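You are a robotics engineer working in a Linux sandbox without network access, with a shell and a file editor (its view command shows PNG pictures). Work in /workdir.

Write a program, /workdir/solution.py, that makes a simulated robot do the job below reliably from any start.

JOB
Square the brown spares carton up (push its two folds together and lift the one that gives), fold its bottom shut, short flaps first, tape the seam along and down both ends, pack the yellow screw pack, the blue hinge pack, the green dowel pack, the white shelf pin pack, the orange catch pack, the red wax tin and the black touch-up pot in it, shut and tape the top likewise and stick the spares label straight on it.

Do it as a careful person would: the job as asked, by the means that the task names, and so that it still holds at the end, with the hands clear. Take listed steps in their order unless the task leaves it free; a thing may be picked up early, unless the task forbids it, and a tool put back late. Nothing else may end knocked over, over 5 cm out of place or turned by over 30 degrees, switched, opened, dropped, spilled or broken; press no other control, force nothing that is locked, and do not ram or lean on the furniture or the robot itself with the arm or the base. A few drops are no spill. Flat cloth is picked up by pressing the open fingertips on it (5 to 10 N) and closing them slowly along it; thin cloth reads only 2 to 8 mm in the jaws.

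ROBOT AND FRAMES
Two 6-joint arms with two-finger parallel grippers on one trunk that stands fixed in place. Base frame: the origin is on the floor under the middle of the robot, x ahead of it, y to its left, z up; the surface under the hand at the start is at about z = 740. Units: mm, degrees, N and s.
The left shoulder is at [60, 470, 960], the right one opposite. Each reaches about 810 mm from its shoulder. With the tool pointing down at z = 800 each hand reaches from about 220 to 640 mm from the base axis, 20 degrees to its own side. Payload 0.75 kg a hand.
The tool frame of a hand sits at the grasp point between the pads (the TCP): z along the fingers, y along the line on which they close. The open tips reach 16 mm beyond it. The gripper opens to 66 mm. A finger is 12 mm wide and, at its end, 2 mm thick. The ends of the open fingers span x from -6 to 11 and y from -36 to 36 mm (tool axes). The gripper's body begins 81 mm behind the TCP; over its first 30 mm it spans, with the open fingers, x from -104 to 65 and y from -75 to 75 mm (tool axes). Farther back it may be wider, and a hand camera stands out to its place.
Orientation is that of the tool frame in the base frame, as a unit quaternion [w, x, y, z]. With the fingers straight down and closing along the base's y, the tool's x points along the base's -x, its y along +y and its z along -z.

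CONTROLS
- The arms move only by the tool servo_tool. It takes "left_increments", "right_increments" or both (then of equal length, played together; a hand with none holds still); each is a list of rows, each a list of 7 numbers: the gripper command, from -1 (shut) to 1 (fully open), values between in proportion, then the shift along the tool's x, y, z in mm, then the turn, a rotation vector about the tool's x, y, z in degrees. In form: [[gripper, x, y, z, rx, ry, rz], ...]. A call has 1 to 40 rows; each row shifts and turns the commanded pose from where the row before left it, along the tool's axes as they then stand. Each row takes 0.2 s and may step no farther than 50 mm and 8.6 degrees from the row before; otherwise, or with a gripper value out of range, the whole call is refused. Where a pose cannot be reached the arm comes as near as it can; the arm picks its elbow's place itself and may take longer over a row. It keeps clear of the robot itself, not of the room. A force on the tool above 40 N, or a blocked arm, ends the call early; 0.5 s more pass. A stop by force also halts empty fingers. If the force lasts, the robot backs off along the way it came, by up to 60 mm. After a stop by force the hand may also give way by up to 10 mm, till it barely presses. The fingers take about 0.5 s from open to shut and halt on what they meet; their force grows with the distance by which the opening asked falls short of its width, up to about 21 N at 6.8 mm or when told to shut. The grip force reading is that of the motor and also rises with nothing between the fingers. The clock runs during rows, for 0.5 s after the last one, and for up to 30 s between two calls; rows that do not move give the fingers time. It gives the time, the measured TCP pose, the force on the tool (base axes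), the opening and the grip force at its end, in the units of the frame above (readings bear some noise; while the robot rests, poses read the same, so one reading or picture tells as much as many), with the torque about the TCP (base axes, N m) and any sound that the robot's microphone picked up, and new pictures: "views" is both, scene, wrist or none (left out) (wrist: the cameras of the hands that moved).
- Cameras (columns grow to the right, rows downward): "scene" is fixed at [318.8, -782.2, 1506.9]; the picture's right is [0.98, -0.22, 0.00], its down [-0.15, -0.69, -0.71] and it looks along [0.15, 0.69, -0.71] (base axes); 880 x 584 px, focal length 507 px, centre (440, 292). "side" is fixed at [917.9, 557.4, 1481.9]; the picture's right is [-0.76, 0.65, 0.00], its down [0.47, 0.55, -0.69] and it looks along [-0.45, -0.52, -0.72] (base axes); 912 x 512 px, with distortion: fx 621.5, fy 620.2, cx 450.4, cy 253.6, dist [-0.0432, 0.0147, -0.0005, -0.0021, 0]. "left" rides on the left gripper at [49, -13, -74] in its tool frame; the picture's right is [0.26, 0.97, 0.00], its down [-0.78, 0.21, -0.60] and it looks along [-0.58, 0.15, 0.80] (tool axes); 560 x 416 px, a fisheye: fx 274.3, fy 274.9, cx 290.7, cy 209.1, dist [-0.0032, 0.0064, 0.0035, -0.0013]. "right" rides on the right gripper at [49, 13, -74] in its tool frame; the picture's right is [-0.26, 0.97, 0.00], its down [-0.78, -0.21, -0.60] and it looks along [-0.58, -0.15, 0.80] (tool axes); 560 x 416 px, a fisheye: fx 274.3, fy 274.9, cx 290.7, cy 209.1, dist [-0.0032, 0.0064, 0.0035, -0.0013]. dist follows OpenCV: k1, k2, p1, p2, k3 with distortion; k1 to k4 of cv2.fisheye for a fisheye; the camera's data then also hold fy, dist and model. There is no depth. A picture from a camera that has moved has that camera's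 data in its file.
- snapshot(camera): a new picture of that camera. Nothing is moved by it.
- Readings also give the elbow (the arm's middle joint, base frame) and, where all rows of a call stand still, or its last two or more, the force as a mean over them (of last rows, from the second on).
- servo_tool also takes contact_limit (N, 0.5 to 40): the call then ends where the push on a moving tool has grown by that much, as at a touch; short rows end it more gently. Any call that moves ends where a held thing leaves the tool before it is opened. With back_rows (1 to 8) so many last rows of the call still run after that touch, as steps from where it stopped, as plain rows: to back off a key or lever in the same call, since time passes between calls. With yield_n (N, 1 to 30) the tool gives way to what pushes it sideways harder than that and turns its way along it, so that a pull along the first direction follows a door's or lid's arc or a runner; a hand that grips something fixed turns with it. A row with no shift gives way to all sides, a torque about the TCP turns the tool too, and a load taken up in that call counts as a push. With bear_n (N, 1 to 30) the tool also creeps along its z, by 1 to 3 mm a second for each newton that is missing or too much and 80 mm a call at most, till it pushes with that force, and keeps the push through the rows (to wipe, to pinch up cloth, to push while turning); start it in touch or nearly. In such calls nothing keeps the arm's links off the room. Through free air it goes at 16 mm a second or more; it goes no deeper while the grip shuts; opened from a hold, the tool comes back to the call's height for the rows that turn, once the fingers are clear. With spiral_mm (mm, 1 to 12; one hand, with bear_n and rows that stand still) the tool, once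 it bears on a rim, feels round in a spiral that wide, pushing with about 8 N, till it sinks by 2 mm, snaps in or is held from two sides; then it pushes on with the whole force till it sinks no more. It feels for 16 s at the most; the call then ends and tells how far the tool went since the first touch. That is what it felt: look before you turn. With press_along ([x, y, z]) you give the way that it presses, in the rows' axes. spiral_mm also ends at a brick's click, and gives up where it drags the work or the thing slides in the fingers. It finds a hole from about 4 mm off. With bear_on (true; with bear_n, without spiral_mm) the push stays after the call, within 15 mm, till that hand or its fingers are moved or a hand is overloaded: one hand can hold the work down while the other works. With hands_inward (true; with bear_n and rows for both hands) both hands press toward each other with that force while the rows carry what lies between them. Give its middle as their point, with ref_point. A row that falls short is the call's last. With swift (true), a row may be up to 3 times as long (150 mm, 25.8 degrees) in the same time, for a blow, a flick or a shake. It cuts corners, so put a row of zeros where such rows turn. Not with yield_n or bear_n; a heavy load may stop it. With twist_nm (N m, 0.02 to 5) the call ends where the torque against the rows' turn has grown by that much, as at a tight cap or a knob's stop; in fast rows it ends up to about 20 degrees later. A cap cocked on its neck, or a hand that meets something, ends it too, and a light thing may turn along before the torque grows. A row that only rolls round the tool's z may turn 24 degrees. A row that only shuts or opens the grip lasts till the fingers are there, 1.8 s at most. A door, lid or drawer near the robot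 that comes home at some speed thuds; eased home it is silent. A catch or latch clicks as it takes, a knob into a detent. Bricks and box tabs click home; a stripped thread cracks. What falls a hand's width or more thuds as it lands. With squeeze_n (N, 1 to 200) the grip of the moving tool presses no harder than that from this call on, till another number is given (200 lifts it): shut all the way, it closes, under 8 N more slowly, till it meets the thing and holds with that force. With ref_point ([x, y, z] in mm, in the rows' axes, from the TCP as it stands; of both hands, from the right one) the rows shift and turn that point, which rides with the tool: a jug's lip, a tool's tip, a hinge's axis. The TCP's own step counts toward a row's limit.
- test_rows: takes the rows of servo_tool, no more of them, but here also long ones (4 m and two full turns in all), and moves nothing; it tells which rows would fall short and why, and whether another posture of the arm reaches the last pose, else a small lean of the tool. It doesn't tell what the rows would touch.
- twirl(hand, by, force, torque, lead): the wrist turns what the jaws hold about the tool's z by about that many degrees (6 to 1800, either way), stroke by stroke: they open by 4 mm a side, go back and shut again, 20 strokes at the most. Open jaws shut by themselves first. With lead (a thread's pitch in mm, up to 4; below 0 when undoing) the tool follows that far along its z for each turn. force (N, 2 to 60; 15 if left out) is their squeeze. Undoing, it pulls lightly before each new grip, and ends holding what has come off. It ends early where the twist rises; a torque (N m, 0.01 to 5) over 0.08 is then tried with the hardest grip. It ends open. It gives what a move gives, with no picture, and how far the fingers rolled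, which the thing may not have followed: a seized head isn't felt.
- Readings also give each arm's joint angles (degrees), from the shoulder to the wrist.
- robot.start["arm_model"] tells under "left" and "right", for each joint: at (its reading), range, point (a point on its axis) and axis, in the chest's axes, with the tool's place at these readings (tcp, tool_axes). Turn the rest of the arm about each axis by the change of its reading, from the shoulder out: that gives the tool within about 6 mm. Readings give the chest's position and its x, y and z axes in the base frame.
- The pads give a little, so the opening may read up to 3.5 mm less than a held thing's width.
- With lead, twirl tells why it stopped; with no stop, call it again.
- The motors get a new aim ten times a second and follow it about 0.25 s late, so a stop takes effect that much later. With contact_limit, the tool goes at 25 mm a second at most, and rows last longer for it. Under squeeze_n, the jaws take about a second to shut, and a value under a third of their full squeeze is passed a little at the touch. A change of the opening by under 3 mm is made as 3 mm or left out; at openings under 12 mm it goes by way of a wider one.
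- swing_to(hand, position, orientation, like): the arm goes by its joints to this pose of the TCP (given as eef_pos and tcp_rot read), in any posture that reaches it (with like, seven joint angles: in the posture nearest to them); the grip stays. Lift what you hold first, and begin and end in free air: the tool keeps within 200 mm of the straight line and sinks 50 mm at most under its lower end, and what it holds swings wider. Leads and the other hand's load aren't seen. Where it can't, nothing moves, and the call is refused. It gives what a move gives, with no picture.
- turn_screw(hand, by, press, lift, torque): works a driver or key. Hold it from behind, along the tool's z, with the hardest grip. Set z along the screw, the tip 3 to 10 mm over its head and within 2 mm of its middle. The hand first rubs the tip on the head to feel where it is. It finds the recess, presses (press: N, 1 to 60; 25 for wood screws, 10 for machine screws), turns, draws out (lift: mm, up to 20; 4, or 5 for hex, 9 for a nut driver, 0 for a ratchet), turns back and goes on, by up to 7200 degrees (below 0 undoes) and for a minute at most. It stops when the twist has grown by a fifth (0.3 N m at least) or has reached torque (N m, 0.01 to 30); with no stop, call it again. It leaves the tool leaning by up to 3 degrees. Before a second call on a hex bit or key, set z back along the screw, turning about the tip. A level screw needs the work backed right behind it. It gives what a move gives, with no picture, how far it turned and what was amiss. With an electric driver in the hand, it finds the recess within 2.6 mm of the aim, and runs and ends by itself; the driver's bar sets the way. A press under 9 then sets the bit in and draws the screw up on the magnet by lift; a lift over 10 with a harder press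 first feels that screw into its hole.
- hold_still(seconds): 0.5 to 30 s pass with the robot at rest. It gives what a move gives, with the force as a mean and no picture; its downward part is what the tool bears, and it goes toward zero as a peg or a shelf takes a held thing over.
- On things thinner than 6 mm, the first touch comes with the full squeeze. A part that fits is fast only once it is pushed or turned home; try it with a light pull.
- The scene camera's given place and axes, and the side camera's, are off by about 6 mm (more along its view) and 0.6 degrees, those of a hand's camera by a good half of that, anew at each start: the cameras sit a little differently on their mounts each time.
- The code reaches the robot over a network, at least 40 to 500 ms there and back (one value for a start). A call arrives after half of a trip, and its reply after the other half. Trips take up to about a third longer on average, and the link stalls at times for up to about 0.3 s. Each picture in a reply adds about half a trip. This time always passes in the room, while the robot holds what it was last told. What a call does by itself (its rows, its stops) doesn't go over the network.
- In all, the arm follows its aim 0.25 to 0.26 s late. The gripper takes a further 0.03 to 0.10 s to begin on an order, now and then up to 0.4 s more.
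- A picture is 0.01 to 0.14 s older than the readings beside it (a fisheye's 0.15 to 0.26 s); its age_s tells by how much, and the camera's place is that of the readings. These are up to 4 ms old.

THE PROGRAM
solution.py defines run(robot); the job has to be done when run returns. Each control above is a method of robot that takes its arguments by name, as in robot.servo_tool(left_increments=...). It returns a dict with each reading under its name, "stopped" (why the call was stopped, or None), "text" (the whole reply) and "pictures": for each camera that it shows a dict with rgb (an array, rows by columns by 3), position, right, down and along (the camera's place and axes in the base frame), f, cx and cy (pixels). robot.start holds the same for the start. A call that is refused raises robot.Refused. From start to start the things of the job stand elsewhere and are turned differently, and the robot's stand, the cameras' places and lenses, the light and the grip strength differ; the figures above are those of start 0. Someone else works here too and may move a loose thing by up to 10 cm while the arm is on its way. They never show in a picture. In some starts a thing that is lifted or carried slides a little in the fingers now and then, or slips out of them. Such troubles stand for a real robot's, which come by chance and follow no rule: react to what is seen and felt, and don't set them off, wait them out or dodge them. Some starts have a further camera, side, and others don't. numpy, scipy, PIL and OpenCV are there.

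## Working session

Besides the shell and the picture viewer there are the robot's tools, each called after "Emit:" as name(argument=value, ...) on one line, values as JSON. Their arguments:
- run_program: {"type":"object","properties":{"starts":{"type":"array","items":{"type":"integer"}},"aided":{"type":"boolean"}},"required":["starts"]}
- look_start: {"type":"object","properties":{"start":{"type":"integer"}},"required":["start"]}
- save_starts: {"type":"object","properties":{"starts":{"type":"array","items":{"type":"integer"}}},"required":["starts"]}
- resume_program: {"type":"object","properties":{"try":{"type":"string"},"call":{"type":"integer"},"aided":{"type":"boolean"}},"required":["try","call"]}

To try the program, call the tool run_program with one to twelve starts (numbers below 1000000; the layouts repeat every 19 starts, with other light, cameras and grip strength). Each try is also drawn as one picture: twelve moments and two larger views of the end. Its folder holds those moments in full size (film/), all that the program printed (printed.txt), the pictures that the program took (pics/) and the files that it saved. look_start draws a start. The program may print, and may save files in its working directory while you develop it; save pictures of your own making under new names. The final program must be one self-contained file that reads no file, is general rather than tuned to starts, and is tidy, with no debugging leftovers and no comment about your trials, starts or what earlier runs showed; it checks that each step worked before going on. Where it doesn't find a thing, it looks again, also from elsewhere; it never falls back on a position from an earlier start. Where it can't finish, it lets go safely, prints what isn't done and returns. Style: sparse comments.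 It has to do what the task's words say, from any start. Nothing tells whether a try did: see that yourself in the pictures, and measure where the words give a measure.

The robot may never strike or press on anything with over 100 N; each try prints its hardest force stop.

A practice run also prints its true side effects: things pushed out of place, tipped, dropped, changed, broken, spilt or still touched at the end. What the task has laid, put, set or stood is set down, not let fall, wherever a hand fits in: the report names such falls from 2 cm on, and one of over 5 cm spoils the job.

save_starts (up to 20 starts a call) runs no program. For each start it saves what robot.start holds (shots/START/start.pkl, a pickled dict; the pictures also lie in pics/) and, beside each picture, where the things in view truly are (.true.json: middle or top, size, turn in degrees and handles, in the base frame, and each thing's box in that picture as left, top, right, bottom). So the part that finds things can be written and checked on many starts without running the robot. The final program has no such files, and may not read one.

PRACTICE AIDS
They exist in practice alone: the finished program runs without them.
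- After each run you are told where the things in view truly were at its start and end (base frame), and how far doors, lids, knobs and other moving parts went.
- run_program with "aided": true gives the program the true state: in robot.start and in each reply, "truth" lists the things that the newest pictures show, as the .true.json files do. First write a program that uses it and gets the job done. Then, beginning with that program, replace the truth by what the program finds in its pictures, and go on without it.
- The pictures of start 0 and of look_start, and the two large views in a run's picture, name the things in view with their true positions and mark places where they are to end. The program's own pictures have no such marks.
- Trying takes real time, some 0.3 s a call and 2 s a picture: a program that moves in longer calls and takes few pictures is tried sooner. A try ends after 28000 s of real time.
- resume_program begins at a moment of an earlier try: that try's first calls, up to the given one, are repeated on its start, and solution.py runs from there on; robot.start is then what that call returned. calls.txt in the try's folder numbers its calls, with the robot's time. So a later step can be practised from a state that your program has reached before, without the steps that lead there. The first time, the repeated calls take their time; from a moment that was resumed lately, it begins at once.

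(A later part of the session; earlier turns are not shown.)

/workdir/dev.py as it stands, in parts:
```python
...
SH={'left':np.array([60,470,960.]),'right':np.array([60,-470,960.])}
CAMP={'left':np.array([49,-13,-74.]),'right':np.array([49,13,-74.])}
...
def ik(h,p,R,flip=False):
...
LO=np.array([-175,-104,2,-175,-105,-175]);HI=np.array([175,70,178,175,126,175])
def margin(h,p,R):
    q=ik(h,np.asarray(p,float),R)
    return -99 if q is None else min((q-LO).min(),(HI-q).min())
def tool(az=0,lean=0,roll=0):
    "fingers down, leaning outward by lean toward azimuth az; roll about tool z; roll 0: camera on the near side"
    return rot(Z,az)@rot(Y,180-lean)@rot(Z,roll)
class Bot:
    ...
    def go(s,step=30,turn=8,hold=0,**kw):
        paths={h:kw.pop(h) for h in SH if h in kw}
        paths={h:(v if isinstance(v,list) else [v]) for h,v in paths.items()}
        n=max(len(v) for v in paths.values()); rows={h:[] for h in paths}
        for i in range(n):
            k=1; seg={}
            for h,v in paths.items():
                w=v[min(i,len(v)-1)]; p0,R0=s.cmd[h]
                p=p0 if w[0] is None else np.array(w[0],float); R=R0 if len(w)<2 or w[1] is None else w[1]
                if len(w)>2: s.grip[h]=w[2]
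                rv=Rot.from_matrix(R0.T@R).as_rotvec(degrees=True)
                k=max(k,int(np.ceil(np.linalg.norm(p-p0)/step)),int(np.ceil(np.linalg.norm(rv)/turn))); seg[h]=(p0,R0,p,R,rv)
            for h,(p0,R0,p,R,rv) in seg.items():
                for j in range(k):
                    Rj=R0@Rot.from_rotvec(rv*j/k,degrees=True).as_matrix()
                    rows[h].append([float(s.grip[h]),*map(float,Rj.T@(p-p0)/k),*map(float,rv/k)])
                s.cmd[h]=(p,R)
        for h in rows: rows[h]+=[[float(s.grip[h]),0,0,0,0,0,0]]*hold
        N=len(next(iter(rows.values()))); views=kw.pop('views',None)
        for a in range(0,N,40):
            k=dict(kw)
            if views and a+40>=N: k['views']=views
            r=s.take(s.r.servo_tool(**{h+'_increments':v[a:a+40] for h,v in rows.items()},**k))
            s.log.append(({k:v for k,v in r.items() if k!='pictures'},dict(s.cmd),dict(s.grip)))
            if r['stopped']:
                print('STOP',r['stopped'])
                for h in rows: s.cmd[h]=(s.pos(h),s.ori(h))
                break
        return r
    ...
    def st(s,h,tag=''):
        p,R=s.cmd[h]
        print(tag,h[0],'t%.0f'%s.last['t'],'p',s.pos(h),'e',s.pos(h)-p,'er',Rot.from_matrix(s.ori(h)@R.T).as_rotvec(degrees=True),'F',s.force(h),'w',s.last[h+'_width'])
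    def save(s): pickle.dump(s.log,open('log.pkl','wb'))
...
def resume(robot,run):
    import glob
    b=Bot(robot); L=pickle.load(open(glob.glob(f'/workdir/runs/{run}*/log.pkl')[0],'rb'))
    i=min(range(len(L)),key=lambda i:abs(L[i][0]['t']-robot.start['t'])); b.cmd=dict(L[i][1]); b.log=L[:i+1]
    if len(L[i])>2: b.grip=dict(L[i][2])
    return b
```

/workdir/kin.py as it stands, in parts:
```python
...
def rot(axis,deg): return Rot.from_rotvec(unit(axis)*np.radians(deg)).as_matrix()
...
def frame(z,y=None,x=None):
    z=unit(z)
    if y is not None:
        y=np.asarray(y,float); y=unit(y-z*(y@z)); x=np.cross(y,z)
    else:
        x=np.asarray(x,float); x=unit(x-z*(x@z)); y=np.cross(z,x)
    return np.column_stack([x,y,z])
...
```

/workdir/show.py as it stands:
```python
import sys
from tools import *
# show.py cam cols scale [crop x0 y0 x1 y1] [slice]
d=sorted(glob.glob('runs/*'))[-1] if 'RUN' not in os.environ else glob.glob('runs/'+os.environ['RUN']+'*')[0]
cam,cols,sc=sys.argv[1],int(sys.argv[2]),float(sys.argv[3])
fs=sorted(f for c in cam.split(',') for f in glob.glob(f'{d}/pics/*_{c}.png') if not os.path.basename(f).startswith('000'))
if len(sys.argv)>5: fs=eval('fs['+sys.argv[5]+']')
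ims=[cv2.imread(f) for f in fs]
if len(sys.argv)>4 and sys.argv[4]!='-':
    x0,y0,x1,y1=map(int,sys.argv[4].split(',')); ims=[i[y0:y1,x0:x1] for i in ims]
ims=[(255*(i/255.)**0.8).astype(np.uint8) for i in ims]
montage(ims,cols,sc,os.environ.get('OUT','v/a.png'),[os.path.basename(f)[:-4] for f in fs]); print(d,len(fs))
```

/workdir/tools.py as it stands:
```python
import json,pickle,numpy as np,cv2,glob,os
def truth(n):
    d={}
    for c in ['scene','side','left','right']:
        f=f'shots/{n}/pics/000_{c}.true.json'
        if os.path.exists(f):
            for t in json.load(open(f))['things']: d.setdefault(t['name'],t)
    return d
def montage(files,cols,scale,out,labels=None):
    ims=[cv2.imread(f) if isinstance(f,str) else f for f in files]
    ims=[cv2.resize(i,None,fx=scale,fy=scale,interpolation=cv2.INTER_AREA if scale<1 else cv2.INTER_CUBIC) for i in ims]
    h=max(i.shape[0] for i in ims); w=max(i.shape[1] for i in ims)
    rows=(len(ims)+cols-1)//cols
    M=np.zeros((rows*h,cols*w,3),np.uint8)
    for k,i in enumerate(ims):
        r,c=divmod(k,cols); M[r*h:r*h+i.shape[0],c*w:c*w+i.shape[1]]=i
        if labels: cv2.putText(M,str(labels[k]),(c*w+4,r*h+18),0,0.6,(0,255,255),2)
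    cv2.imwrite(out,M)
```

Emit:
resume_program(try="runs/007_start0", call=8, aided=true)

```text
start 0: the program ran to its end; ended at 67 s after 17 calls; force stops 0; side effects: sp gun is still touched; picture: runs/010_start0/film.png
truly, at the start (base frame, mm): brown spares carton middle [405.0, 20.0, 742.0], turned -95.0 degrees; yellow screw pack middle [386.0, 237.0, 766.0], turned -67.0 degrees; brown spares carton inside top [361.0, 23.0, 828.0], turned -95.0 degrees; blue hinge pack middle [354.0, 331.0, 762.0], turned -74.0 degrees; green dowel pack middle [462.0, 262.0, 769.0], turned -76.0 degrees; white shelf pin pack middle [430.0, 357.0, 764.0], turned -65.0 degrees; orange catch pack middle [538.0, 287.0, 763.0], turned -69.0 degrees; red wax tin middle [511.0, 384.0, 761.0], turned -71.0 degrees; black touch-up pot middle [612.0, 317.0, 769.0], turned -71.0 degrees; spares label middle [436.0, -502.0, 824.0], turned -90.0 degrees; brown spares carton back bottom flap middle [297.0, -141.0, 752.0], turned to 0.0 degrees (shut 90.0, open 0.0); brown spares carton back wall middle [390.0, -150.0, 752.0], turned to 178.0 degrees (shut 90.0, open 0.0); brown spares carton front bottom flap middle [312.0, 28.0, 742.0], turned to 0.0 degrees (shut 90.0, open 0.0); brown spares carton right bottom flap middle [297.0, -177.0, 745.0], turned to -0.0 degrees (shut 90.0, open 0.0); brown spares carton left bottom flap middle [319.0, 62.0, 749.0], turned to 0.0 degrees (shut 90.0, open 0.0); brown spares carton right wall middle [387.0, -185.0, 745.0], turned to 2.0 degrees (shut 90.0, open 0.0)
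truly, at the end (base frame, mm): brown spares carton middle [405.0, 20.0, 742.0], turned -95.0 degrees; yellow screw pack middle [386.0, 237.0, 766.0], turned -67.0 degrees; brown spares carton inside top [361.0, 23.0, 829.0], turned -95.0 degrees; blue hinge pack middle [354.0, 331.0, 762.0], turned -74.0 degrees; green dowel pack middle [462.0, 262.0, 769.0], turned -76.0 degrees; white shelf pin pack middle [430.0, 357.0, 764.0], turned -65.0 degrees; orange catch pack middle [538.0, 287.0, 763.0], turned -69.0 degrees; red wax tin middle [511.0, 384.0, 761.0], turned -71.0 degrees; black touch-up pot middle [612.0, 317.0, 769.0], turned -71.0 degrees; spares label middle [436.0, -502.0, 824.0], turned -90.0 degrees; brown spares carton left wall middle [408.0, 55.0, 749.0], turned to 2.0 degrees (shut 90.0, open 0.0); brown spares carton left top flap middle [498.0, 47.0, 749.0], turned to 0.0 degrees (shut 90.0, open 0.0); brown spares carton front top flap middle [498.0, 11.0, 742.0], turned to -0.0 degrees (shut 90.0, open 0.0); red carton tape gun middle [379.0, -270.0, 928.0], turned 96.0 degrees; brown spares carton left bottom flap middle [319.0, 62.0, 749.0], turned to 0.0 degrees (shut 90.0, open 0.0); brown spares carton front bottom flap middle [312.0, 28.0, 742.0], turned to -0.0 degrees (shut 90.0, open 0.0)
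truly, parts that move: brown spares carton back bottom flap turns from 90 (shut) to 0 (open) degrees: 0 at the start, 0 to 0 on the way, 0 at the end; brown spares carton back wall turns from 90 (shut) to 0 (open) degrees: 178 at the start, 178 to 178 on the way, 178 at the end; brown spares carton front bottom flap turns from 90 (shut) to 0 (open) degrees: 0 at the start, 0 to 0 on the way, -0 at the end; brown spares carton right bottom flap turns from 90 (shut) to 0 (open) degrees: -0 at the start, -0 to -0 on the way, -0 at the end; brown spares carton left bottom flap turns from 90 (shut) to 0 (open) degrees: 0 at the start, 0 to 0 on the way, 0 at the end; brown spares carton right wall turns from 90 (shut) to 0 (open) degrees: 2 at the start, 2 to 2 on the way, 2 at the end; brown spares carton right top flap turns from 90 (shut) to 0 (open) degrees: -0 at the start, -0 to -0 on the way, -0 at the end; brown spares carton back top flap turns from 90 (shut) to 0 (open) degrees: 0 at the start, 0 to 0 on the way, 0 at the end
 r t34 p [ 378.6  -92.2 1028.1] e [ -1.4 -43.3  14.4] er [11.1  0.4 -0.1] F [-4.7 -6.4 -5.3] w 21.8
    red carton tape gun:[385.0, -109.0, 915.0] y-93.0 t92 h[[387.0, -93.0, 1009.0]]
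    T [15.  8. -5.] [405.0, 20.0, 742.0]
 r t38 p [381.8 -88.8 988.3] e [  1.8 -39.9   9.6] er [10.2  0.7 -0.1] F [15.1 20.1  4. ] w 21.8
    red carton tape gun:[389.0, -107.0, 876.0] y-93.0 t92 h[[391.0, -90.0, 969.0]]
    T [-41.  19.   4.] [405.0, 19.0, 746.0]
 r t41 p [382.4 -87.  978.5] e [  2.4 -38.1  14.8] er [10.4  0.2 -0.1] F [12.4 16.7  5.9] w 22.2
    red carton tape gun:[391.0, -112.0, 869.0] y-90.0 t91 h[[392.0, -88.0, 961.0]]
    T [-66.   6.   9.] [405.0, 19.0, 746.0]
 r t44 p [381.3 -84.6 971.3] e [  1.3 -35.7  17.6] er [10.5  0.  -0. ] F [ 9.  12.5  5.5] w 22.9
    red carton tape gun:[392.0, -114.0, 863.0] y-88.0 t90 h[[391.0, -86.0, 954.0]]
    T [-77.  -3.  10.] [405.0, 19.0, 746.0]
 r t50 p [ 378.5 -172.1 1007.9] e [ -1.5 -39.4  12.8] er [11.4 -1.   0.7] F [ 3.8  5.8 15.8] w 23.4
    red carton tape gun:[392.0, -165.0, 894.0] y-76.0 t89 h[[390.0, -169.0, 989.0]]
    T [-150.   37.  -15.] [405.0, 19.0, 746.0]
 r t56 p [ 386.1 -245.8 1018.4] e [  6.1 -37.7  12.8] er [13.3 -3.5  0.1] F [ 4.7  2.4 26.9] w 23.0
    red carton tape gun:[395.0, -209.0, 908.0] y83.0 t88 h[[395.0, -240.0, 998.0]]
    T [-77.  15.  -4.] [405.0, 19.0, 746.0]
 r t62 p [ 387.5 -303.6 1000.1] e [  7.5 -38.4  -5.1] er [13.3 -2.7 -0.6] F [ 3.8  0.1 17.9] w 23.0
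    red carton tape gun:[394.0, -242.0, 911.0] y89.0 t87 h[[395.0, -300.0, 986.0]]
    T [46.  3. -3.] [405.0, 19.0, 746.0]
 r t66 p [ 375.1 -317.7 1027.7] e [ -4.9 -52.5 -35.5] er [11.   1.8  0.5] F [  0.3   0.8 -10.5] w 21.8
    red carton tape gun:[378.0, -270.0, 928.0] y97.0 t90 h[[383.0, -315.0, 1012.0]]
    T [-12. -10.   2.] [405.0, 20.0, 742.0]
```

```bash
cd /workdir; python3 show.py left 4 1.2 120,0,420,240 -8:
```

```text
runs/010_start0 8
```

View /workdir/v/a.png

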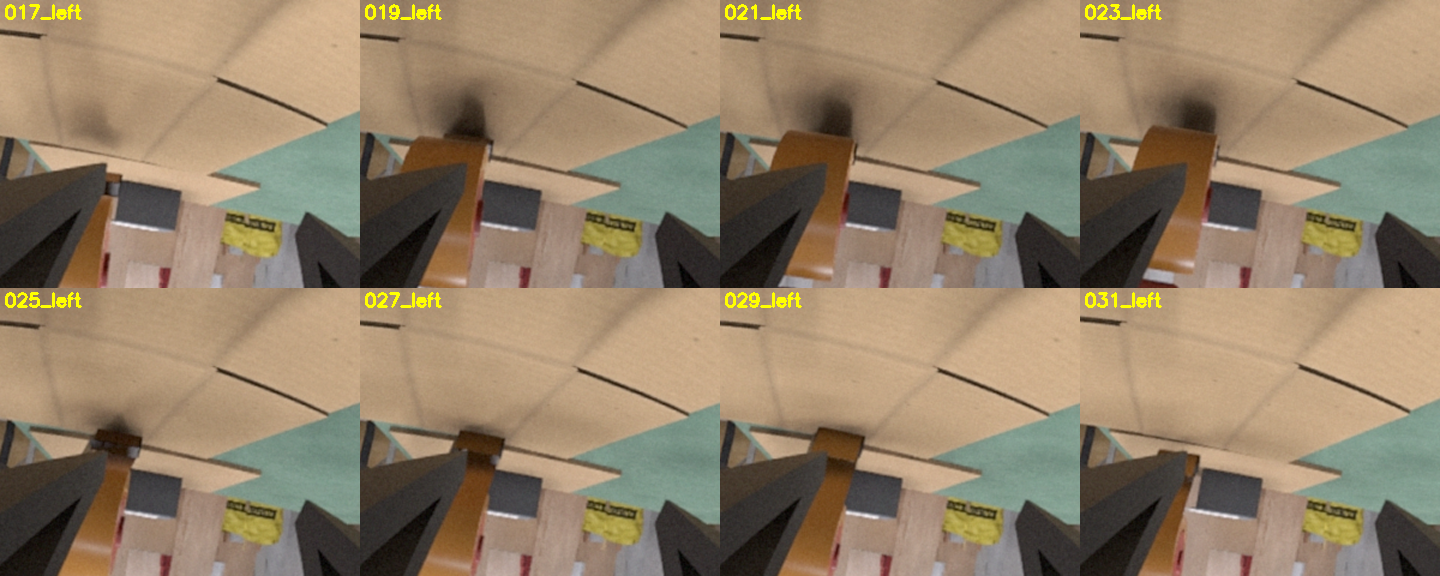

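```bash
cd /workdir; python3 - <<'E'
s=open('dev.py').read()
s=s.replace("""                    rows[h].append([float""","""                    if margin(h,p0+(p-p0)*(j+1)/k,R0@Rot.from_rotvec(rv*(j+1)/k,degrees=True).as_matrix())<0 and j==k-1: print('UNREACH',h,p)
                    rows[h].append([float""")
s=s.replace("""            if r['stopped']:""","""            ex={k:v for k,v in r.items() if k not in('stopped','t','text','pictures','truth') and not k.startswith('chest') and not any(k.endswith(e) for e in('eef_pos','tcp_rot','force','torque','width','angles','elbow','z of'))}
            if ex: print('EXTRA',ex)
            if r['stopped']:""")
s=s.replace("print('STOP',r['stopped'])","print('STOP',r['stopped'][:90])")
s+='''
def ang(b):
    T={t['name'].replace('brown spares carton ',''):t for t in b.last.get('truth',[])}
    c=T.get('brown spares carton')
    print('    ',c and (c['centre'],c['yaw'],c['tilt']),' '.join(''.join(w[0] for w in k.split())+':%.0f'%t['now'] for k,t in sorted(T.items()) if 'now' in t))
'''
open('dev.py','w').write(s)
E
cat > solution.py <<'E'
import sys; sys.path.insert(0,'/workdir')
from dev import *
def run(robot):
    b=Bot(robot)
    c=np.array([405,20,740.]); u=rot(Z,-95)@X; v=np.cross(Z,u)
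    def sn(a): return np.sin(np.radians(a))
    def cs(a): return np.cos(np.radians(a))
    def L(s,z,lean,dv=-20):
        R=frame(-Z*cs(lean)+u*sn(lean),x=-v); return (c+u*s+Z*z+v*dv-R[:,2]*16,R,-1)
    def Rr(s,z,lean,dv=-20):
        R=frame(-Z*cs(lean)-u*sn(lean),x=-v); return (c+u*s+Z*z+v*dv-R@[0,-33,16],R,1)
    def S(): b.st('left'); b.st('right'); ang(b)
    b.go(left=L(-145,100,0),right=Rr(303,100,10),hold=2)
    b.go(left=L(-145,20,0),right=Rr(303,20,10),hold=2,views='both'); S()
    b.go(left=L(-145,-2,0),right=Rr(303,-2,10),step=5,hold=2,views='both'); S()
    b.go(left=L(-125,0,0),right=Rr(285,0,10),step=4,hold=2,views='scene'); S()
    for th in (8,15,25,40):
        b.go(left=L(-122,0,0),right=Rr(120+170*cs(th)-8,170*sn(th)-14,10+th/3),step=4,turn=2,hold=2,views='scene'); S()
    b.save()
E
```

```text
(no output)
```

Emit:
run_program(starts=[0], aided=true)

```text
start 0: the program ran to its end; ended at 23 s after 8 calls; force stops 0; side effects: sp carton right is still touched; sp carton left is still touched; picture: runs/011_start0/film.png
truly, at the start (base frame, mm): brown spares carton middle [405.0, 20.0, 742.0], turned -95.0 degrees; yellow screw pack middle [386.0, 237.0, 766.0], turned -67.0 degrees; brown spares carton inside top [361.0, 23.0, 828.0], turned -95.0 degrees; blue hinge pack middle [354.0, 331.0, 762.0], turned -74.0 degrees; green dowel pack middle [462.0, 262.0, 769.0], turned -76.0 degrees; white shelf pin pack middle [430.0, 357.0, 764.0], turned -65.0 degrees; orange catch pack middle [538.0, 287.0, 763.0], turned -69.0 degrees; red wax tin middle [511.0, 384.0, 761.0], turned -71.0 degrees; black touch-up pot middle [612.0, 317.0, 769.0], turned -71.0 degrees; spares label middle [436.0, -502.0, 824.0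], turned -90.0 degrees; brown spares carton back bottom flap middle [297.0, -141.0, 752.0], turned to 0.0 degrees (shut 90.0, open 0.0); brown spares carton back wall middle [390.0, -150.0, 752.0], turned to 178.0 degrees (shut 90.0, open 0.0); brown spares carton front bottom flap middle [312.0, 28.0, 742.0], turned to 0.0 degrees (shut 90.0, open 0.0); brown spares carton right bottom flap middle [297.0, -177.0, 745.0], turned to -0.0 degrees (shut 90.0, open 0.0); brown spares carton left bottom flap middle [319.0, 62.0, 749.0], turned to 0.0 degrees (shut 90.0, open 0.0); brown spares carton right wall middle [387.0, -185.0, 745.0], turned to 2.0 degrees (shut 90.0, open 0.0)
truly, at the end (base frame, mm): brown spares carton middle [411.0, 31.0, 766.0], turned -96.0 degrees; yellow screw pack middle [386.0, 237.0, 766.0], turned -67.0 degrees; brown spares carton inside top [371.0, 50.0, 853.0], turned -96.0 degrees; blue hinge pack middle [354.0, 331.0, 762.0], turned -74.0 degrees; green dowel pack middle [462.0, 262.0, 769.0], turned -76.0 degrees; white shelf pin pack middle [430.0, 357.0, 764.0], turned -65.0 degrees; orange catch pack middle [538.0, 287.0, 763.0], turned -69.0 degrees; red wax tin middle [511.0, 384.0, 761.0], turned -71.0 degrees; black touch-up pot middle [612.0, 317.0, 769.0], turned -71.0 degrees; spares label middle [436.0, -502.0, 824.0], turned -90.0 degrees; brown spares carton right wall middle [392.0, -170.0, 805.0], turned to 2.0 degrees (shut 90.0, open 0.0); brown spares carton left wall middle [415.0, 67.0, 767.0], turned to 2.0 degrees (shut 90.0, open 0.0); brown spares carton right bottom flap middle [302.0, -160.0, 807.0], turned to -0.0 degrees (shut 90.0, open 0.0); brown spares carton back wall middle [395.0, -134.0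, 805.0], turned to 178.0 degrees (shut 90.0, open 0.0); brown spares carton left bottom flap middle [326.0, 76.0, 769.0], turned to 0.0 degrees (shut 90.0, open 0.0); brown spares carton back bottom flap middle [302.0, -124.0, 808.0], turned to 0.0 degrees (shut 90.0, open 0.0)
truly, parts that move: brown spares carton back bottom flap turns from 90 (shut) to 0 (open) degrees: 0 at the start, 0 to 0 on the way, 0 at the end; brown spares carton back wall turns from 90 (shut) to 0 (open) degrees: 178 at the start, 178 to 178 on the way, 178 at the end; brown spares carton front bottom flap turns from 90 (shut) to 0 (open) degrees: 0 at the start, 0 to 0 on the way, 0 at the end; brown spares carton right bottom flap turns from 90 (shut) to 0 (open) degrees: -0 at the start, -0 to -0 on the way, -0 at the end; brown spares carton left bottom flap turns from 90 (shut) to 0 (open) degrees: 0 at the start, 0 to 0 on the way, 0 at the end; brown spares carton right wall turns from 90 (shut) to 0 (open) degrees: 2 at the start, 2 to 2 on the way, 2 at the end; brown spares carton left wall turns from 90 (shut) to 0 (open) degrees: 2 at the start, 2 to 2 on the way, 2 at the end; brown spares carton back top flap turns from 90 (shut) to 0 (open) degrees: 0 at the start, 0 to 0 on the way, 0 at the end
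 l t5 p [402.2 160.7 780.9] e [ 4.5 -5.5  4.9] er [-0.3 -0.7 -0.2] F [ 1.2 -1.7  3.1] w 0.0
 r t5 p [ 365.1 -244.8  787.5] e [3.8 5.7 6. ] er [ 1.  -0.6 -0.5] F [1.7 1.2 3.5] w 65.9
     ([405.0, 20.0, 742.0], -95.0, 0) bbf:0 bw:178 lbf:0 lw:2 rbf:-0 rw:2
 l t8 p [401.3 163.  758.6] e [ 3.6 -3.2  4.6] er [-0.1 -0.6 -0. ] F [-1. -0.  3.] w 0.0
 r t8 p [ 364.4 -245.1  765.7] e [3.1 5.4 6.2] er [ 1.  -0.7 -0.5] F [1.8 1.6 4.1] w 65.9
     ([405.0, 20.0, 742.0], -95.0, 0) bbf:0 btf:0 bw:178 lbf:0 lw:2 rbf:-0
 l t10 p [398.8 152.2 757.3] e [2.8 5.9 1.3] er [0.5 0.1 0.1] F [-8.1  9.5  4. ] w 0.0
 r t10 p [ 361.8 -236.1  763.6] e [-1.  -3.5  2.1] er [ 0.5  0.1 -0.5] F [-7.2 -7.8  4.4] w 65.9
     ([407.0, 25.0, 744.0], -96.0, 1) bbf:0 bw:178 lbf:0 lw:2 rbf:-0 rw:2
 l t13 p [400.1 153.  756.4] e [4.4 9.7 0.4] er [0.7 0.1 0.6] F [-8.  10.8  4.2] w 0.0
 r t13 p [ 361.6 -234.6  765.3] e [-1.5 -5.6 -7.2] er [-0.4  1.1 -0.8] F [ 6.4  0.  -6.3] w 65.9
     ([408.0, 26.0, 744.0], -96.0, 1) bbf:0 bw:178 lbf:0 lw:2 rbf:-0 rw:2
 l t15 p [400.3 153.3 756.3] e [ 4.6 10.   0.3] er [ 0.9 -0.   0.6] F [-7.9 11.6  4.9] w 0.0
 r t15 p [ 364.1 -234.6  786.2] e [ 0.7 -8.8 -7.8] er [-0.3  1.2 -1.1] F [ 7.  -1.1 -6. ] w 65.9
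     ([409.0, 26.0, 749.0], -96.0, 2) bbf:0 bw:178 lbf:0 lw:2 rbf:-0 rw:2
 l t18 p [400.6 154.  756.4] e [ 4.9 10.7  0.4] er [1.  0.1 0.6] F [-6.8 11.1  5.7] w 0.0
 r t18 p [ 365.6 -232.4  812.5] e [  1.4 -15.3 -10.9] er [-1.1  1.5 -1.4] F [ 3.8 -7.1 -4.8] w 65.9
     ([409.0, 27.0, 756.0], -96.0, 5) bbf:0 bw:178 lbf:0 lw:2 rbf:-0 rw:2
 l t22 p [402.  156.6 756.2] e [ 6.3 13.3  0.2] er [1.3 0.2 0.9] F [-6.2 11.2  7.6] w 0.0
 r t22 p [ 370.3 -226.1  848.3] e [  4.2 -30.4 -14.7] er [-2.   1.9 -2. ] F [ -4.3 -18.4  -3.6] w 66.1
     ([411.0, 31.0, 766.0], -96.0, 10) bbf:0 bw:178 lbf:0 lw:2 rbf:-0 rw:2
```

```bash
cd /workdir; python3 show.py scene 4 1.3 280,130,560,440 0:
```

```text
runs/011_start0 7
```

View /workdir/v/a.png

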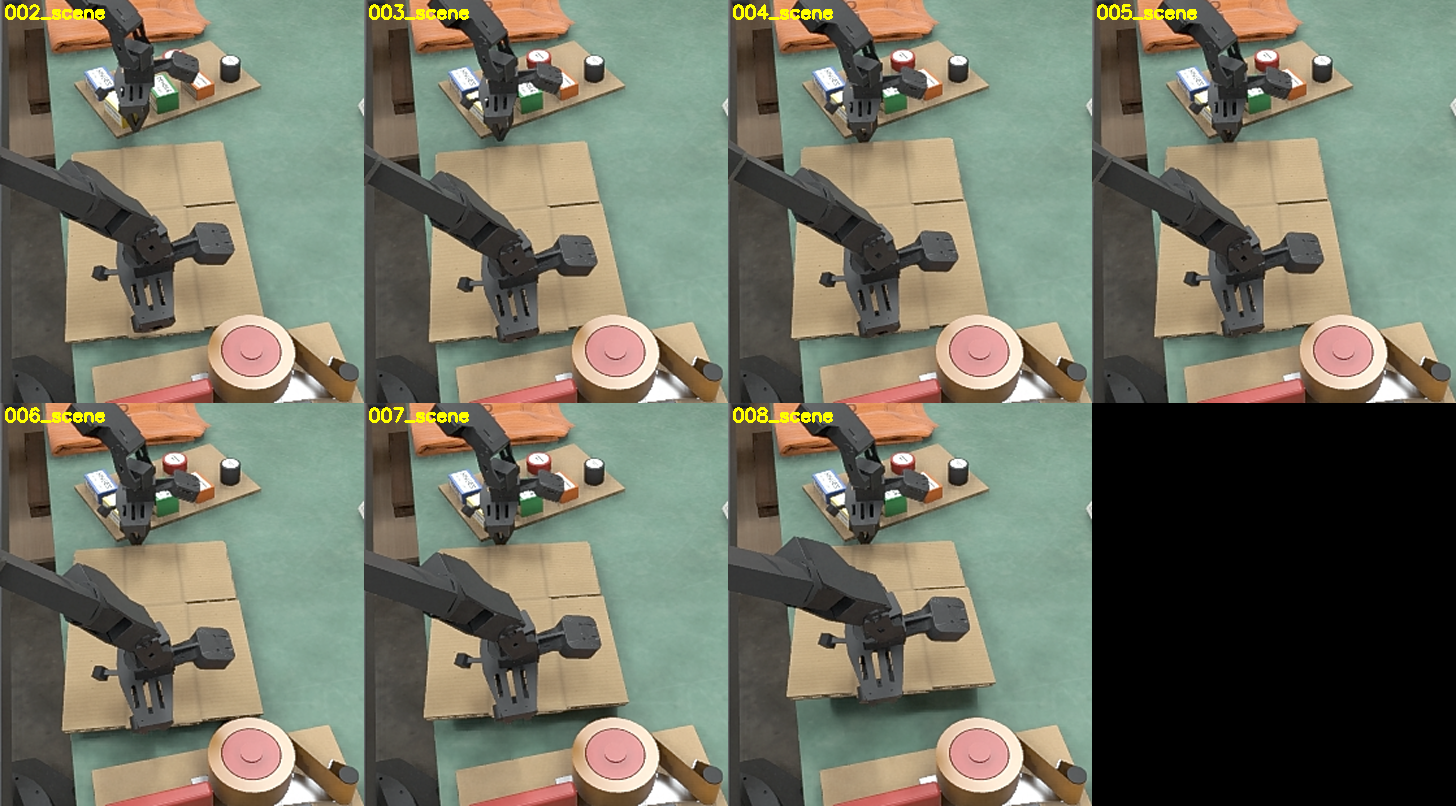

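```bash
cd /workdir; cat >> dev.py <<'E'
def sn(a): return np.sin(np.radians(a))
def cs(a): return np.cos(np.radians(a))
E
cat > solution.py <<'E'
import sys; sys.path.insert(0,'/workdir')
from dev import *
def run(robot):
    b=resume(robot,'011')
    u=rot(Z,-95)@X
    def S(): b.st('left'); b.st('right'); ang(b)
    for i in range(5):
        b.go(left=(b.cmd['left'][0]+u*7,),right=(b.cmd['right'][0]-u*8,),step=4,hold=3,views='scene'); S()
    b.save()
E
```

```text
(no output)
```

Emit:
resume_program(try="runs/011_start0", call=8, aided=true)

```text
start 0: the program ran to its end; ended at 33 s after 5 calls; force stops 1, the hardest at 40 N; side effects: sp carton left is still touched; picture: runs/012_start0/film.png
truly, at the start (base frame, mm): brown spares carton middle [405.0, 20.0, 742.0], turned -95.0 degrees; yellow screw pack middle [386.0, 237.0, 766.0], turned -67.0 degrees; brown spares carton inside top [361.0, 23.0, 828.0], turned -95.0 degrees; blue hinge pack middle [354.0, 331.0, 762.0], turned -74.0 degrees; green dowel pack middle [462.0, 262.0, 769.0], turned -76.0 degrees; white shelf pin pack middle [430.0, 357.0, 764.0], turned -65.0 degrees; orange catch pack middle [538.0, 287.0, 763.0], turned -69.0 degrees; red wax tin middle [511.0, 384.0, 761.0], turned -71.0 degrees; black touch-up pot middle [612.0, 317.0, 769.0], turned -71.0 degrees; spares label middle [436.0, -502.0, 824.0], turned -90.0 degrees; brown spares carton back bottom flap middle [297.0, -141.0, 752.0], turned to 0.0 degrees (shut 90.0, open 0.0); brown spares carton back wall middle [390.0, -150.0, 752.0], turned to 178.0 degrees (shut 90.0, open 0.0); brown spares carton front bottom flap middle [312.0, 28.0, 742.0], turned to 0.0 degrees (shut 90.0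, open 0.0); brown spares carton right bottom flap middle [297.0, -177.0, 745.0], turned to -0.0 degrees (shut 90.0, open 0.0); brown spares carton left bottom flap middle [319.0, 62.0, 749.0], turned to 0.0 degrees (shut 90.0, open 0.0); brown spares carton right wall middle [387.0, -185.0, 745.0], turned to 2.0 degrees (shut 90.0, open 0.0)
truly, at the end (base frame, mm): brown spares carton middle [417.0, 25.0, 742.0], turned -94.0 degrees; yellow screw pack middle [386.0, 237.0, 766.0], turned -67.0 degrees; brown spares carton inside top [372.0, 29.0, 828.0], turned -94.0 degrees; blue hinge pack middle [354.0, 331.0, 762.0], turned -74.0 degrees; green dowel pack middle [462.0, 262.0, 769.0], turned -76.0 degrees; white shelf pin pack middle [430.0, 357.0, 764.0], turned -65.0 degrees; orange catch pack middle [538.0, 287.0, 763.0], turned -69.0 degrees; red wax tin middle [511.0, 384.0, 761.0], turned -71.0 degrees; black touch-up pot middle [612.0, 317.0, 769.0], turned -71.0 degrees; spares label middle [436.0, -502.0, 824.0], turned -90.0 degrees; brown spares carton left wall middle [419.0, 61.0, 749.0], turned to 2.0 degrees (shut 90.0, open 0.0); brown spares carton left bottom flap middle [330.0, 67.0, 748.0], turned to 0.2 degrees (shut 90.0, open 0.0); brown spares carton right wall middle [403.0, -179.0, 745.0], turned to 2.0 degrees (shut 90.0, open 0.0); brown spares carton back wall middle [405.0, -144.0, 752.0], turned to 178.0 degrees (shut 90.0, open 0.0); brown spares carton right bottom flap middle [313.0, -173.0, 745.0], turned to -0.0 degrees (shut 90.0, open 0.0); brown spares carton back bottom flap middle [311.0, -138.0, 751.0], turned to 0.4 degrees (shut 90.0, open 0.0)
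truly, parts that move: brown spares carton back bottom flap turns from 90 (shut) to 0 (open) degrees: 0 at the start, 0 to 0.4 on the way, 0.4 at the end; brown spares carton back wall turns from 90 (shut) to 0 (open) degrees: 178 at the start, 178 to 178 on the way, 178 at the end; brown spares carton front bottom flap turns from 90 (shut) to 0 (open) degrees: 0 at the start, 0 to 0 on the way, 0 at the end; brown spares carton right bottom flap turns from 90 (shut) to 0 (open) degrees: -0 at the start, -0 to -0 on the way, -0 at the end; brown spares carton left bottom flap turns from 90 (shut) to 0 (open) degrees: 0 at the start, 0 to 0.2 on the way, 0.2 at the end; brown spares carton right wall turns from 90 (shut) to 0 (open) degrees: 2 at the start, 2 to 2 on the way, 2 at the end; brown spares carton left wall turns from 90 (shut) to 0 (open) degrees: 2 at the start, 2 to 2 on the way, 2 at the end; brown spares carton left top flap turns from 90 (shut) to 0 (open) degrees: 0.2 at the start, 0.2 to 0.2 on the way, 0.2 at the end
 l t24 p [403.2 158.1 756.1] e [ 8.1 21.8  0.1] er [1.9 0.6 1.3] F [-12.6  20.2  10.7] w 0.0
 r t24 p [ 376.5 -224.3  852.8] e [  9.7 -36.6 -10.2] er [-2.   1.2 -2.7] F [-10.  -27.5   1.8] w 66.1
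     ([414.0, 33.0, 767.0], -95.0, 11) bbf:0 bw:178 lbf:0 lw:2 rbf:-0 rw:2
 l t27 p [403.4 157.9 756. ] e [ 8.9 28.6  0. ] er [2.6 1.3 2. ] F [-17.2  26.1  15.6] w 0.0
 r t27 p [ 381.1 -224.   854.8] e [ 13.7 -44.2  -8.2] er [-2.5  1.  -3.5] F [-13.  -33.9   4.8] w 66.1
     ([415.0, 33.0, 768.0], -94.0, 11) bbf:0 bw:178 lbf:0 lw:2 rbf:-0 rw:2
EXTRA {'stops so far': '1, the hardest at 40 N', 'stopped in row 3 (right hand)': 'the force on the tool passed its limit at 40 N (the readings are from after the stop); the commanded pose is now the measured one'}
STOP stopped in row 3 (right hand): the force on the tool passed its limit at 40 N (the reading
 l t28 p [403.2 157.6 756.2] e [0. 0. 0.] er [0. 0. 0.] F [-1.8  0.7  0.6] w 0.0
 r t28 p [ 384.9 -224.5  851.9] e [0. 0. 0.] er [0. 0. 0.] F [ 6.8  3.7 -1.5] w 65.9
     ([416.0, 31.0, 742.0], -94.0, 0) bw:178 lbf:0 ltf:0 lw:2 rbf:-0 rw:2
EXTRA {'stops so far': '1, the hardest at 40 N'}
 l t30 p [402.  154.1 758.1] e [-0.6  3.5  1.9] er [-0.   0.  -0.2] F [-7.5  8.1  2.7] w 0.0
 r t30 p [ 383.7 -219.9  853.4] e [-1.9 -3.4  1.5] er [-0.  -0.2  0.2] F [-6.4 -4.8  0.4] w 65.9
     ([416.0, 31.0, 742.0], -94.0, 0) bw:178 lbf:0 ltf:0 lw:2 rbf:-0 rw:2
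EXTRA {'stops so far': '1, the hardest at 40 N'}
 l t32 p [403.6 148.4 758.4] e [1.6 4.7 2.2] er [-0.1 -0.1  0.1] F [-7.4  9.3  4. ] w 0.0
 r t32 p [ 383.5 -212.8  853.5] e [-2.8 -4.2  1.6] er [-0.  -0.3  0.3] F [-7.  -5.5  1.2] w 65.9
     ([417.0, 26.0, 742.0], -94.0, 0) bbf:0 bw:178 lbf:0 lw:2 rbf:-0 rw:2
```

```bash
cd /workdir
cat > solution.py <<'E'
import sys; sys.path.insert(0,'/workdir')
from dev import *
def run(robot):
    b=Bot(robot); rng=np.random.default_rng(1)
    park={'left':([250,560,1100],tool(20,0)),'right':([250,-560,1100],tool(-20,0))}
    b.go(**park); out=[]
    for h,sg in (('right',-1),('left',1)):
        n=0
        while n<32:
            p=np.array([rng.uniform(300,560),sg*rng.uniform(-60,430),rng.uniform(860,1060)])
            az0=np.degrees(np.arctan2(*(p-SH[h])[1::-1]))
            R=tool(az0+rng.uniform(-60,60),rng.uniform(-20,50),rng.uniform(-120,120))
            q=ik(h,p,R)
            if margin(h,p,R)<8 or q[4]<20: continue
            c=p+R@CAMP[h]; a=R@[-0.4,0.12*sg,0.9]
            if a[2]>-0.6: continue
            t=c+a*(745-c[2])/a[2]
            if not(330<t[0]<620 and abs(t[1])<450): continue
            p0,R0=b.cmd[h]; rv=Rot.from_matrix(R0.T@R).as_rotvec()
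            qs=[ik(h,p0+(p-p0)*s,R0@Rot.from_rotvec(rv*s).as_matrix()) for s in np.linspace(0,1,20)]
            if any(k is None for k in qs) or np.abs(np.diff(qs,axis=0)).max()>25 or min(k[4] for k in qs)<15 or (np.array(qs)<LO+3).any() or (np.array(qs)>HI-3).any(): continue
            r=b.go(**{h:(p,R)},hold=3,views='wrist'); n+=1
            out.append((h,{k:v for k,v in r.items() if k!='pictures'},r['pictures'][h],b.cmd[h]))
        b.go(**{h:[(b.cmd[h][0]+[0,0,40],),park[h]]})
    pickle.dump((robot.start,out),open('cal.pkl','wb'))
E
```

```text
(no output)
```

Emit:
run_program(starts=[0,4], aided=true)

```text
start 0: the program ran to its end; ended at 272 s after 67 calls; force stops 0; side effects: none; picture: runs/013_start0/film.png
truly, at the start (base frame, mm): brown spares carton middle [405.0, 20.0, 742.0], turned -95.0 degrees; yellow screw pack middle [386.0, 237.0, 766.0], turned -67.0 degrees; brown spares carton inside top [361.0, 23.0, 828.0], turned -95.0 degrees; blue hinge pack middle [354.0, 331.0, 762.0], turned -74.0 degrees; green dowel pack middle [462.0, 262.0, 769.0], turned -76.0 degrees; white shelf pin pack middle [430.0, 357.0, 764.0], turned -65.0 degrees; orange catch pack middle [538.0, 287.0, 763.0], turned -69.0 degrees; red wax tin middle [511.0, 384.0, 761.0], turned -71.0 degrees; black touch-up pot middle [612.0, 317.0, 769.0], turned -71.0 degrees; spares label middle [436.0, -502.0, 824.0], turned -90.0 degrees; brown spares carton back bottom flap middle [297.0, -141.0, 752.0], turned to 0.0 degrees (shut 90.0, open 0.0); brown spares carton back wall middle [390.0, -150.0, 752.0], turned to 178.0 degrees (shut 90.0, open 0.0); brown spares carton front bottom flap middle [312.0, 28.0, 742.0], turned to 0.0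 degrees (shut 90.0, open 0.0); brown spares carton right bottom flap middle [297.0, -177.0, 745.0], turned to -0.0 degrees (shut 90.0, open 0.0); brown spares carton left bottom flap middle [319.0, 62.0, 749.0], turned to 0.0 degrees (shut 90.0, open 0.0); brown spares carton right wall middle [387.0, -185.0, 745.0], turned to 2.0 degrees (shut 90.0, open 0.0)
truly, at the end (base frame, mm): brown spares carton middle [405.0, 20.0, 742.0], turned -95.0 degrees; yellow screw pack middle [386.0, 237.0, 766.0], turned -67.0 degrees; brown spares carton inside top [361.0, 23.0, 828.0], turned -95.0 degrees; blue hinge pack middle [354.0, 331.0, 762.0], turned -74.0 degrees; green dowel pack middle [462.0, 262.0, 769.0], turned -76.0 degrees; white shelf pin pack middle [430.0, 357.0, 764.0], turned -65.0 degrees; orange catch pack middle [538.0, 287.0, 763.0], turned -69.0 degrees; red wax tin middle [511.0, 384.0, 761.0], turned -71.0 degrees; black touch-up pot middle [612.0, 317.0, 769.0], turned -71.0 degrees; spares label middle [436.0, -502.0, 824.0], turned -90.0 degrees; label feeder middle [462.0, -502.0, 786.0], turned -90.0 degrees; orange work shirt middle [423.0, 630.0, 751.0], its own corners (two of the hem, then the upper outer ends) [[580.0, 676.0, 748.0], [580.0, 584.0, 750.0], [478.0, 530.0, 750.0], [478.0, 731.0, 750.0]], the middle of its top edge [606.0, 630.0, 742.0], 29% lying open; tape gun board middle [440.0, -432.0, 744.0], turned -90.0 degrees; wire brush middle [290.0, 910.0, 870.0], turned 0.0 degrees; red carton tape gun middle [438.0, -363.0, 778.0], turned 2.0 degrees
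truly, parts that move: brown spares carton back bottom flap turns from 90 (shut) to 0 (open) degrees: 0 at the start, 0 to 0 on the way, 0 at the end; brown spares carton back wall turns from 90 (shut) to 0 (open) degrees: 178 at the start, 178 to 178 on the way, 178 at the end; brown spares carton front bottom flap turns from 90 (shut) to 0 (open) degrees: 0 at the start, 0 to 0 on the way, 0 at the end; brown spares carton right bottom flap turns from 90 (shut) to 0 (open) degrees: -0 at the start, -0 to -0 on the way, -0 at the end; brown spares carton left bottom flap turns from 90 (shut) to 0 (open) degrees: 0 at the start, 0 to 0 on the way, 0 at the end; brown spares carton right wall turns from 90 (shut) to 0 (open) degrees: 2 at the start, 2 to 2 on the way, 2 at the end; brown spares carton back top flap turns from 90 (shut) to 0 (open) degrees: 0 at the start, 0 to 0 on the way, 0 at the end; brown spares carton right top flap turns from 90 (shut) to 0 (open) degrees: -0 at the start, -0 to -0 on the way, -0 at the end

start 4: the program ran to its end; ended at 260 s after 67 calls; force stops 0; side effects: none; picture: runs/013_start4/film.png
truly, at the start (base frame, mm): brown spares carton middle [391.0, 29.0, 742.0], turned -86.0 degrees; yellow screw pack middle [266.0, 234.0, 766.0], turned -78.0 degrees; brown spares carton inside top [346.0, 26.0, 828.0], turned -86.0 degrees; blue hinge pack middle [253.0, 333.0, 762.0], turned -85.0 degrees; green dowel pack middle [346.0, 245.0, 769.0], turned -87.0 degrees; white shelf pin pack middle [333.0, 344.0, 764.0], turned -76.0 degrees; orange catch pack middle [425.0, 255.0, 763.0], turned -80.0 degrees; red wax tin middle [417.0, 355.0, 761.0], turned -82.0 degrees; black touch-up pot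 middle [504.0, 271.0, 769.0], turned -82.0 degrees; spares label middle [448.0, -476.0, 824.0], turned -82.0 degrees; brown spares carton back bottom flap middle [309.0, -147.0, 752.0], turned to 0.0 degrees (shut 90.0, open 0.0); brown spares carton back wall middle [402.0, -140.0, 752.0], turned to 178.0 degrees (shut 90.0, open 0.0); brown spares carton front bottom flap middle [297.0, 23.0, 742.0], turned to 0.0 degrees (shut 90.0, open 0.0); brown spares carton left bottom flap middle [299.0, 58.0, 749.0], turned to 0.0 degrees (shut 90.0, open 0.0); brown spares carton left wall middle [389.0, 64.0, 749.0], turned to 2.0 degrees (shut 90.0, open 0.0); brown spares carton back top flap middle [496.0, -134.0, 752.0], turned to 0.0 degrees (shut 90.0, open 0.0)
truly, at the end (base frame, mm): brown spares carton middle [391.0, 29.0, 742.0], turned -86.0 degrees; yellow screw pack middle [266.0, 234.0, 766.0], turned -78.0 degrees; brown spares carton inside top [346.0, 26.0, 828.0], turned -86.0 degrees; blue hinge pack middle [253.0, 333.0, 762.0], turned -85.0 degrees; green dowel pack middle [346.0, 245.0, 769.0], turned -87.0 degrees; white shelf pin pack middle [333.0, 344.0, 764.0], turned -76.0 degrees; orange catch pack middle [425.0, 255.0, 763.0], turned -80.0 degrees; red wax tin middle [417.0, 355.0, 761.0], turned -82.0 degrees; black touch-up pot middle [504.0, 271.0, 769.0], turned -82.0 degrees; spares label middle [448.0, -476.0, 824.0], turned -82.0 degrees; orange work shirt middle [373.0, 630.0, 751.0], its own corners (two of the hem, then the upper outer ends) [[530.0, 676.0, 748.0], [530.0, 584.0, 750.0], [428.0, 530.0, 750.0], [428.0, 731.0, 750.0]], the middle of its top edge [556.0, 630.0, 742.0], 29% lying open; label feeder middle [473.0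, -472.0, 786.0], turned -82.0 degrees; tape gun board middle [443.0, -406.0, 744.0], turned -82.0 degrees; red carton tape gun middle [432.0, -337.0, 778.0], turned 10.0 degrees
truly, parts that move: brown spares carton back bottom flap turns from 90 (shut) to 0 (open) degrees: 0 at the start, 0 to 0 on the way, 0 at the end; brown spares carton back wall turns from 90 (shut) to 0 (open) degrees: 178 at the start, 178 to 178 on the way, 178 at the end; brown spares carton front bottom flap turns from 90 (shut) to 0 (open) degrees: 0 at the start, 0 to 0 on the way, 0 at the end; brown spares carton left bottom flap turns from 90 (shut) to 0 (open) degrees: 0 at the start, 0 to 0 on the way, 0 at the end; brown spares carton left wall turns from 90 (shut) to 0 (open) degrees: 2 at the start, 2 to 2 on the way, 2 at the end; brown spares carton back top flap turns from 90 (shut) to 0 (open) degrees: 0 at the start, 0 to 0 on the way, 0 at the end; brown spares carton right wall turns from 90 (shut) to 0 (open) degrees: 2 at the start, 2 to 2 on the way, 2 at the end; brown spares carton right top flap turns from 90 (shut) to 0 (open) degrees: -0 at the start, -0 to -0 on the way, -0 at the end
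```

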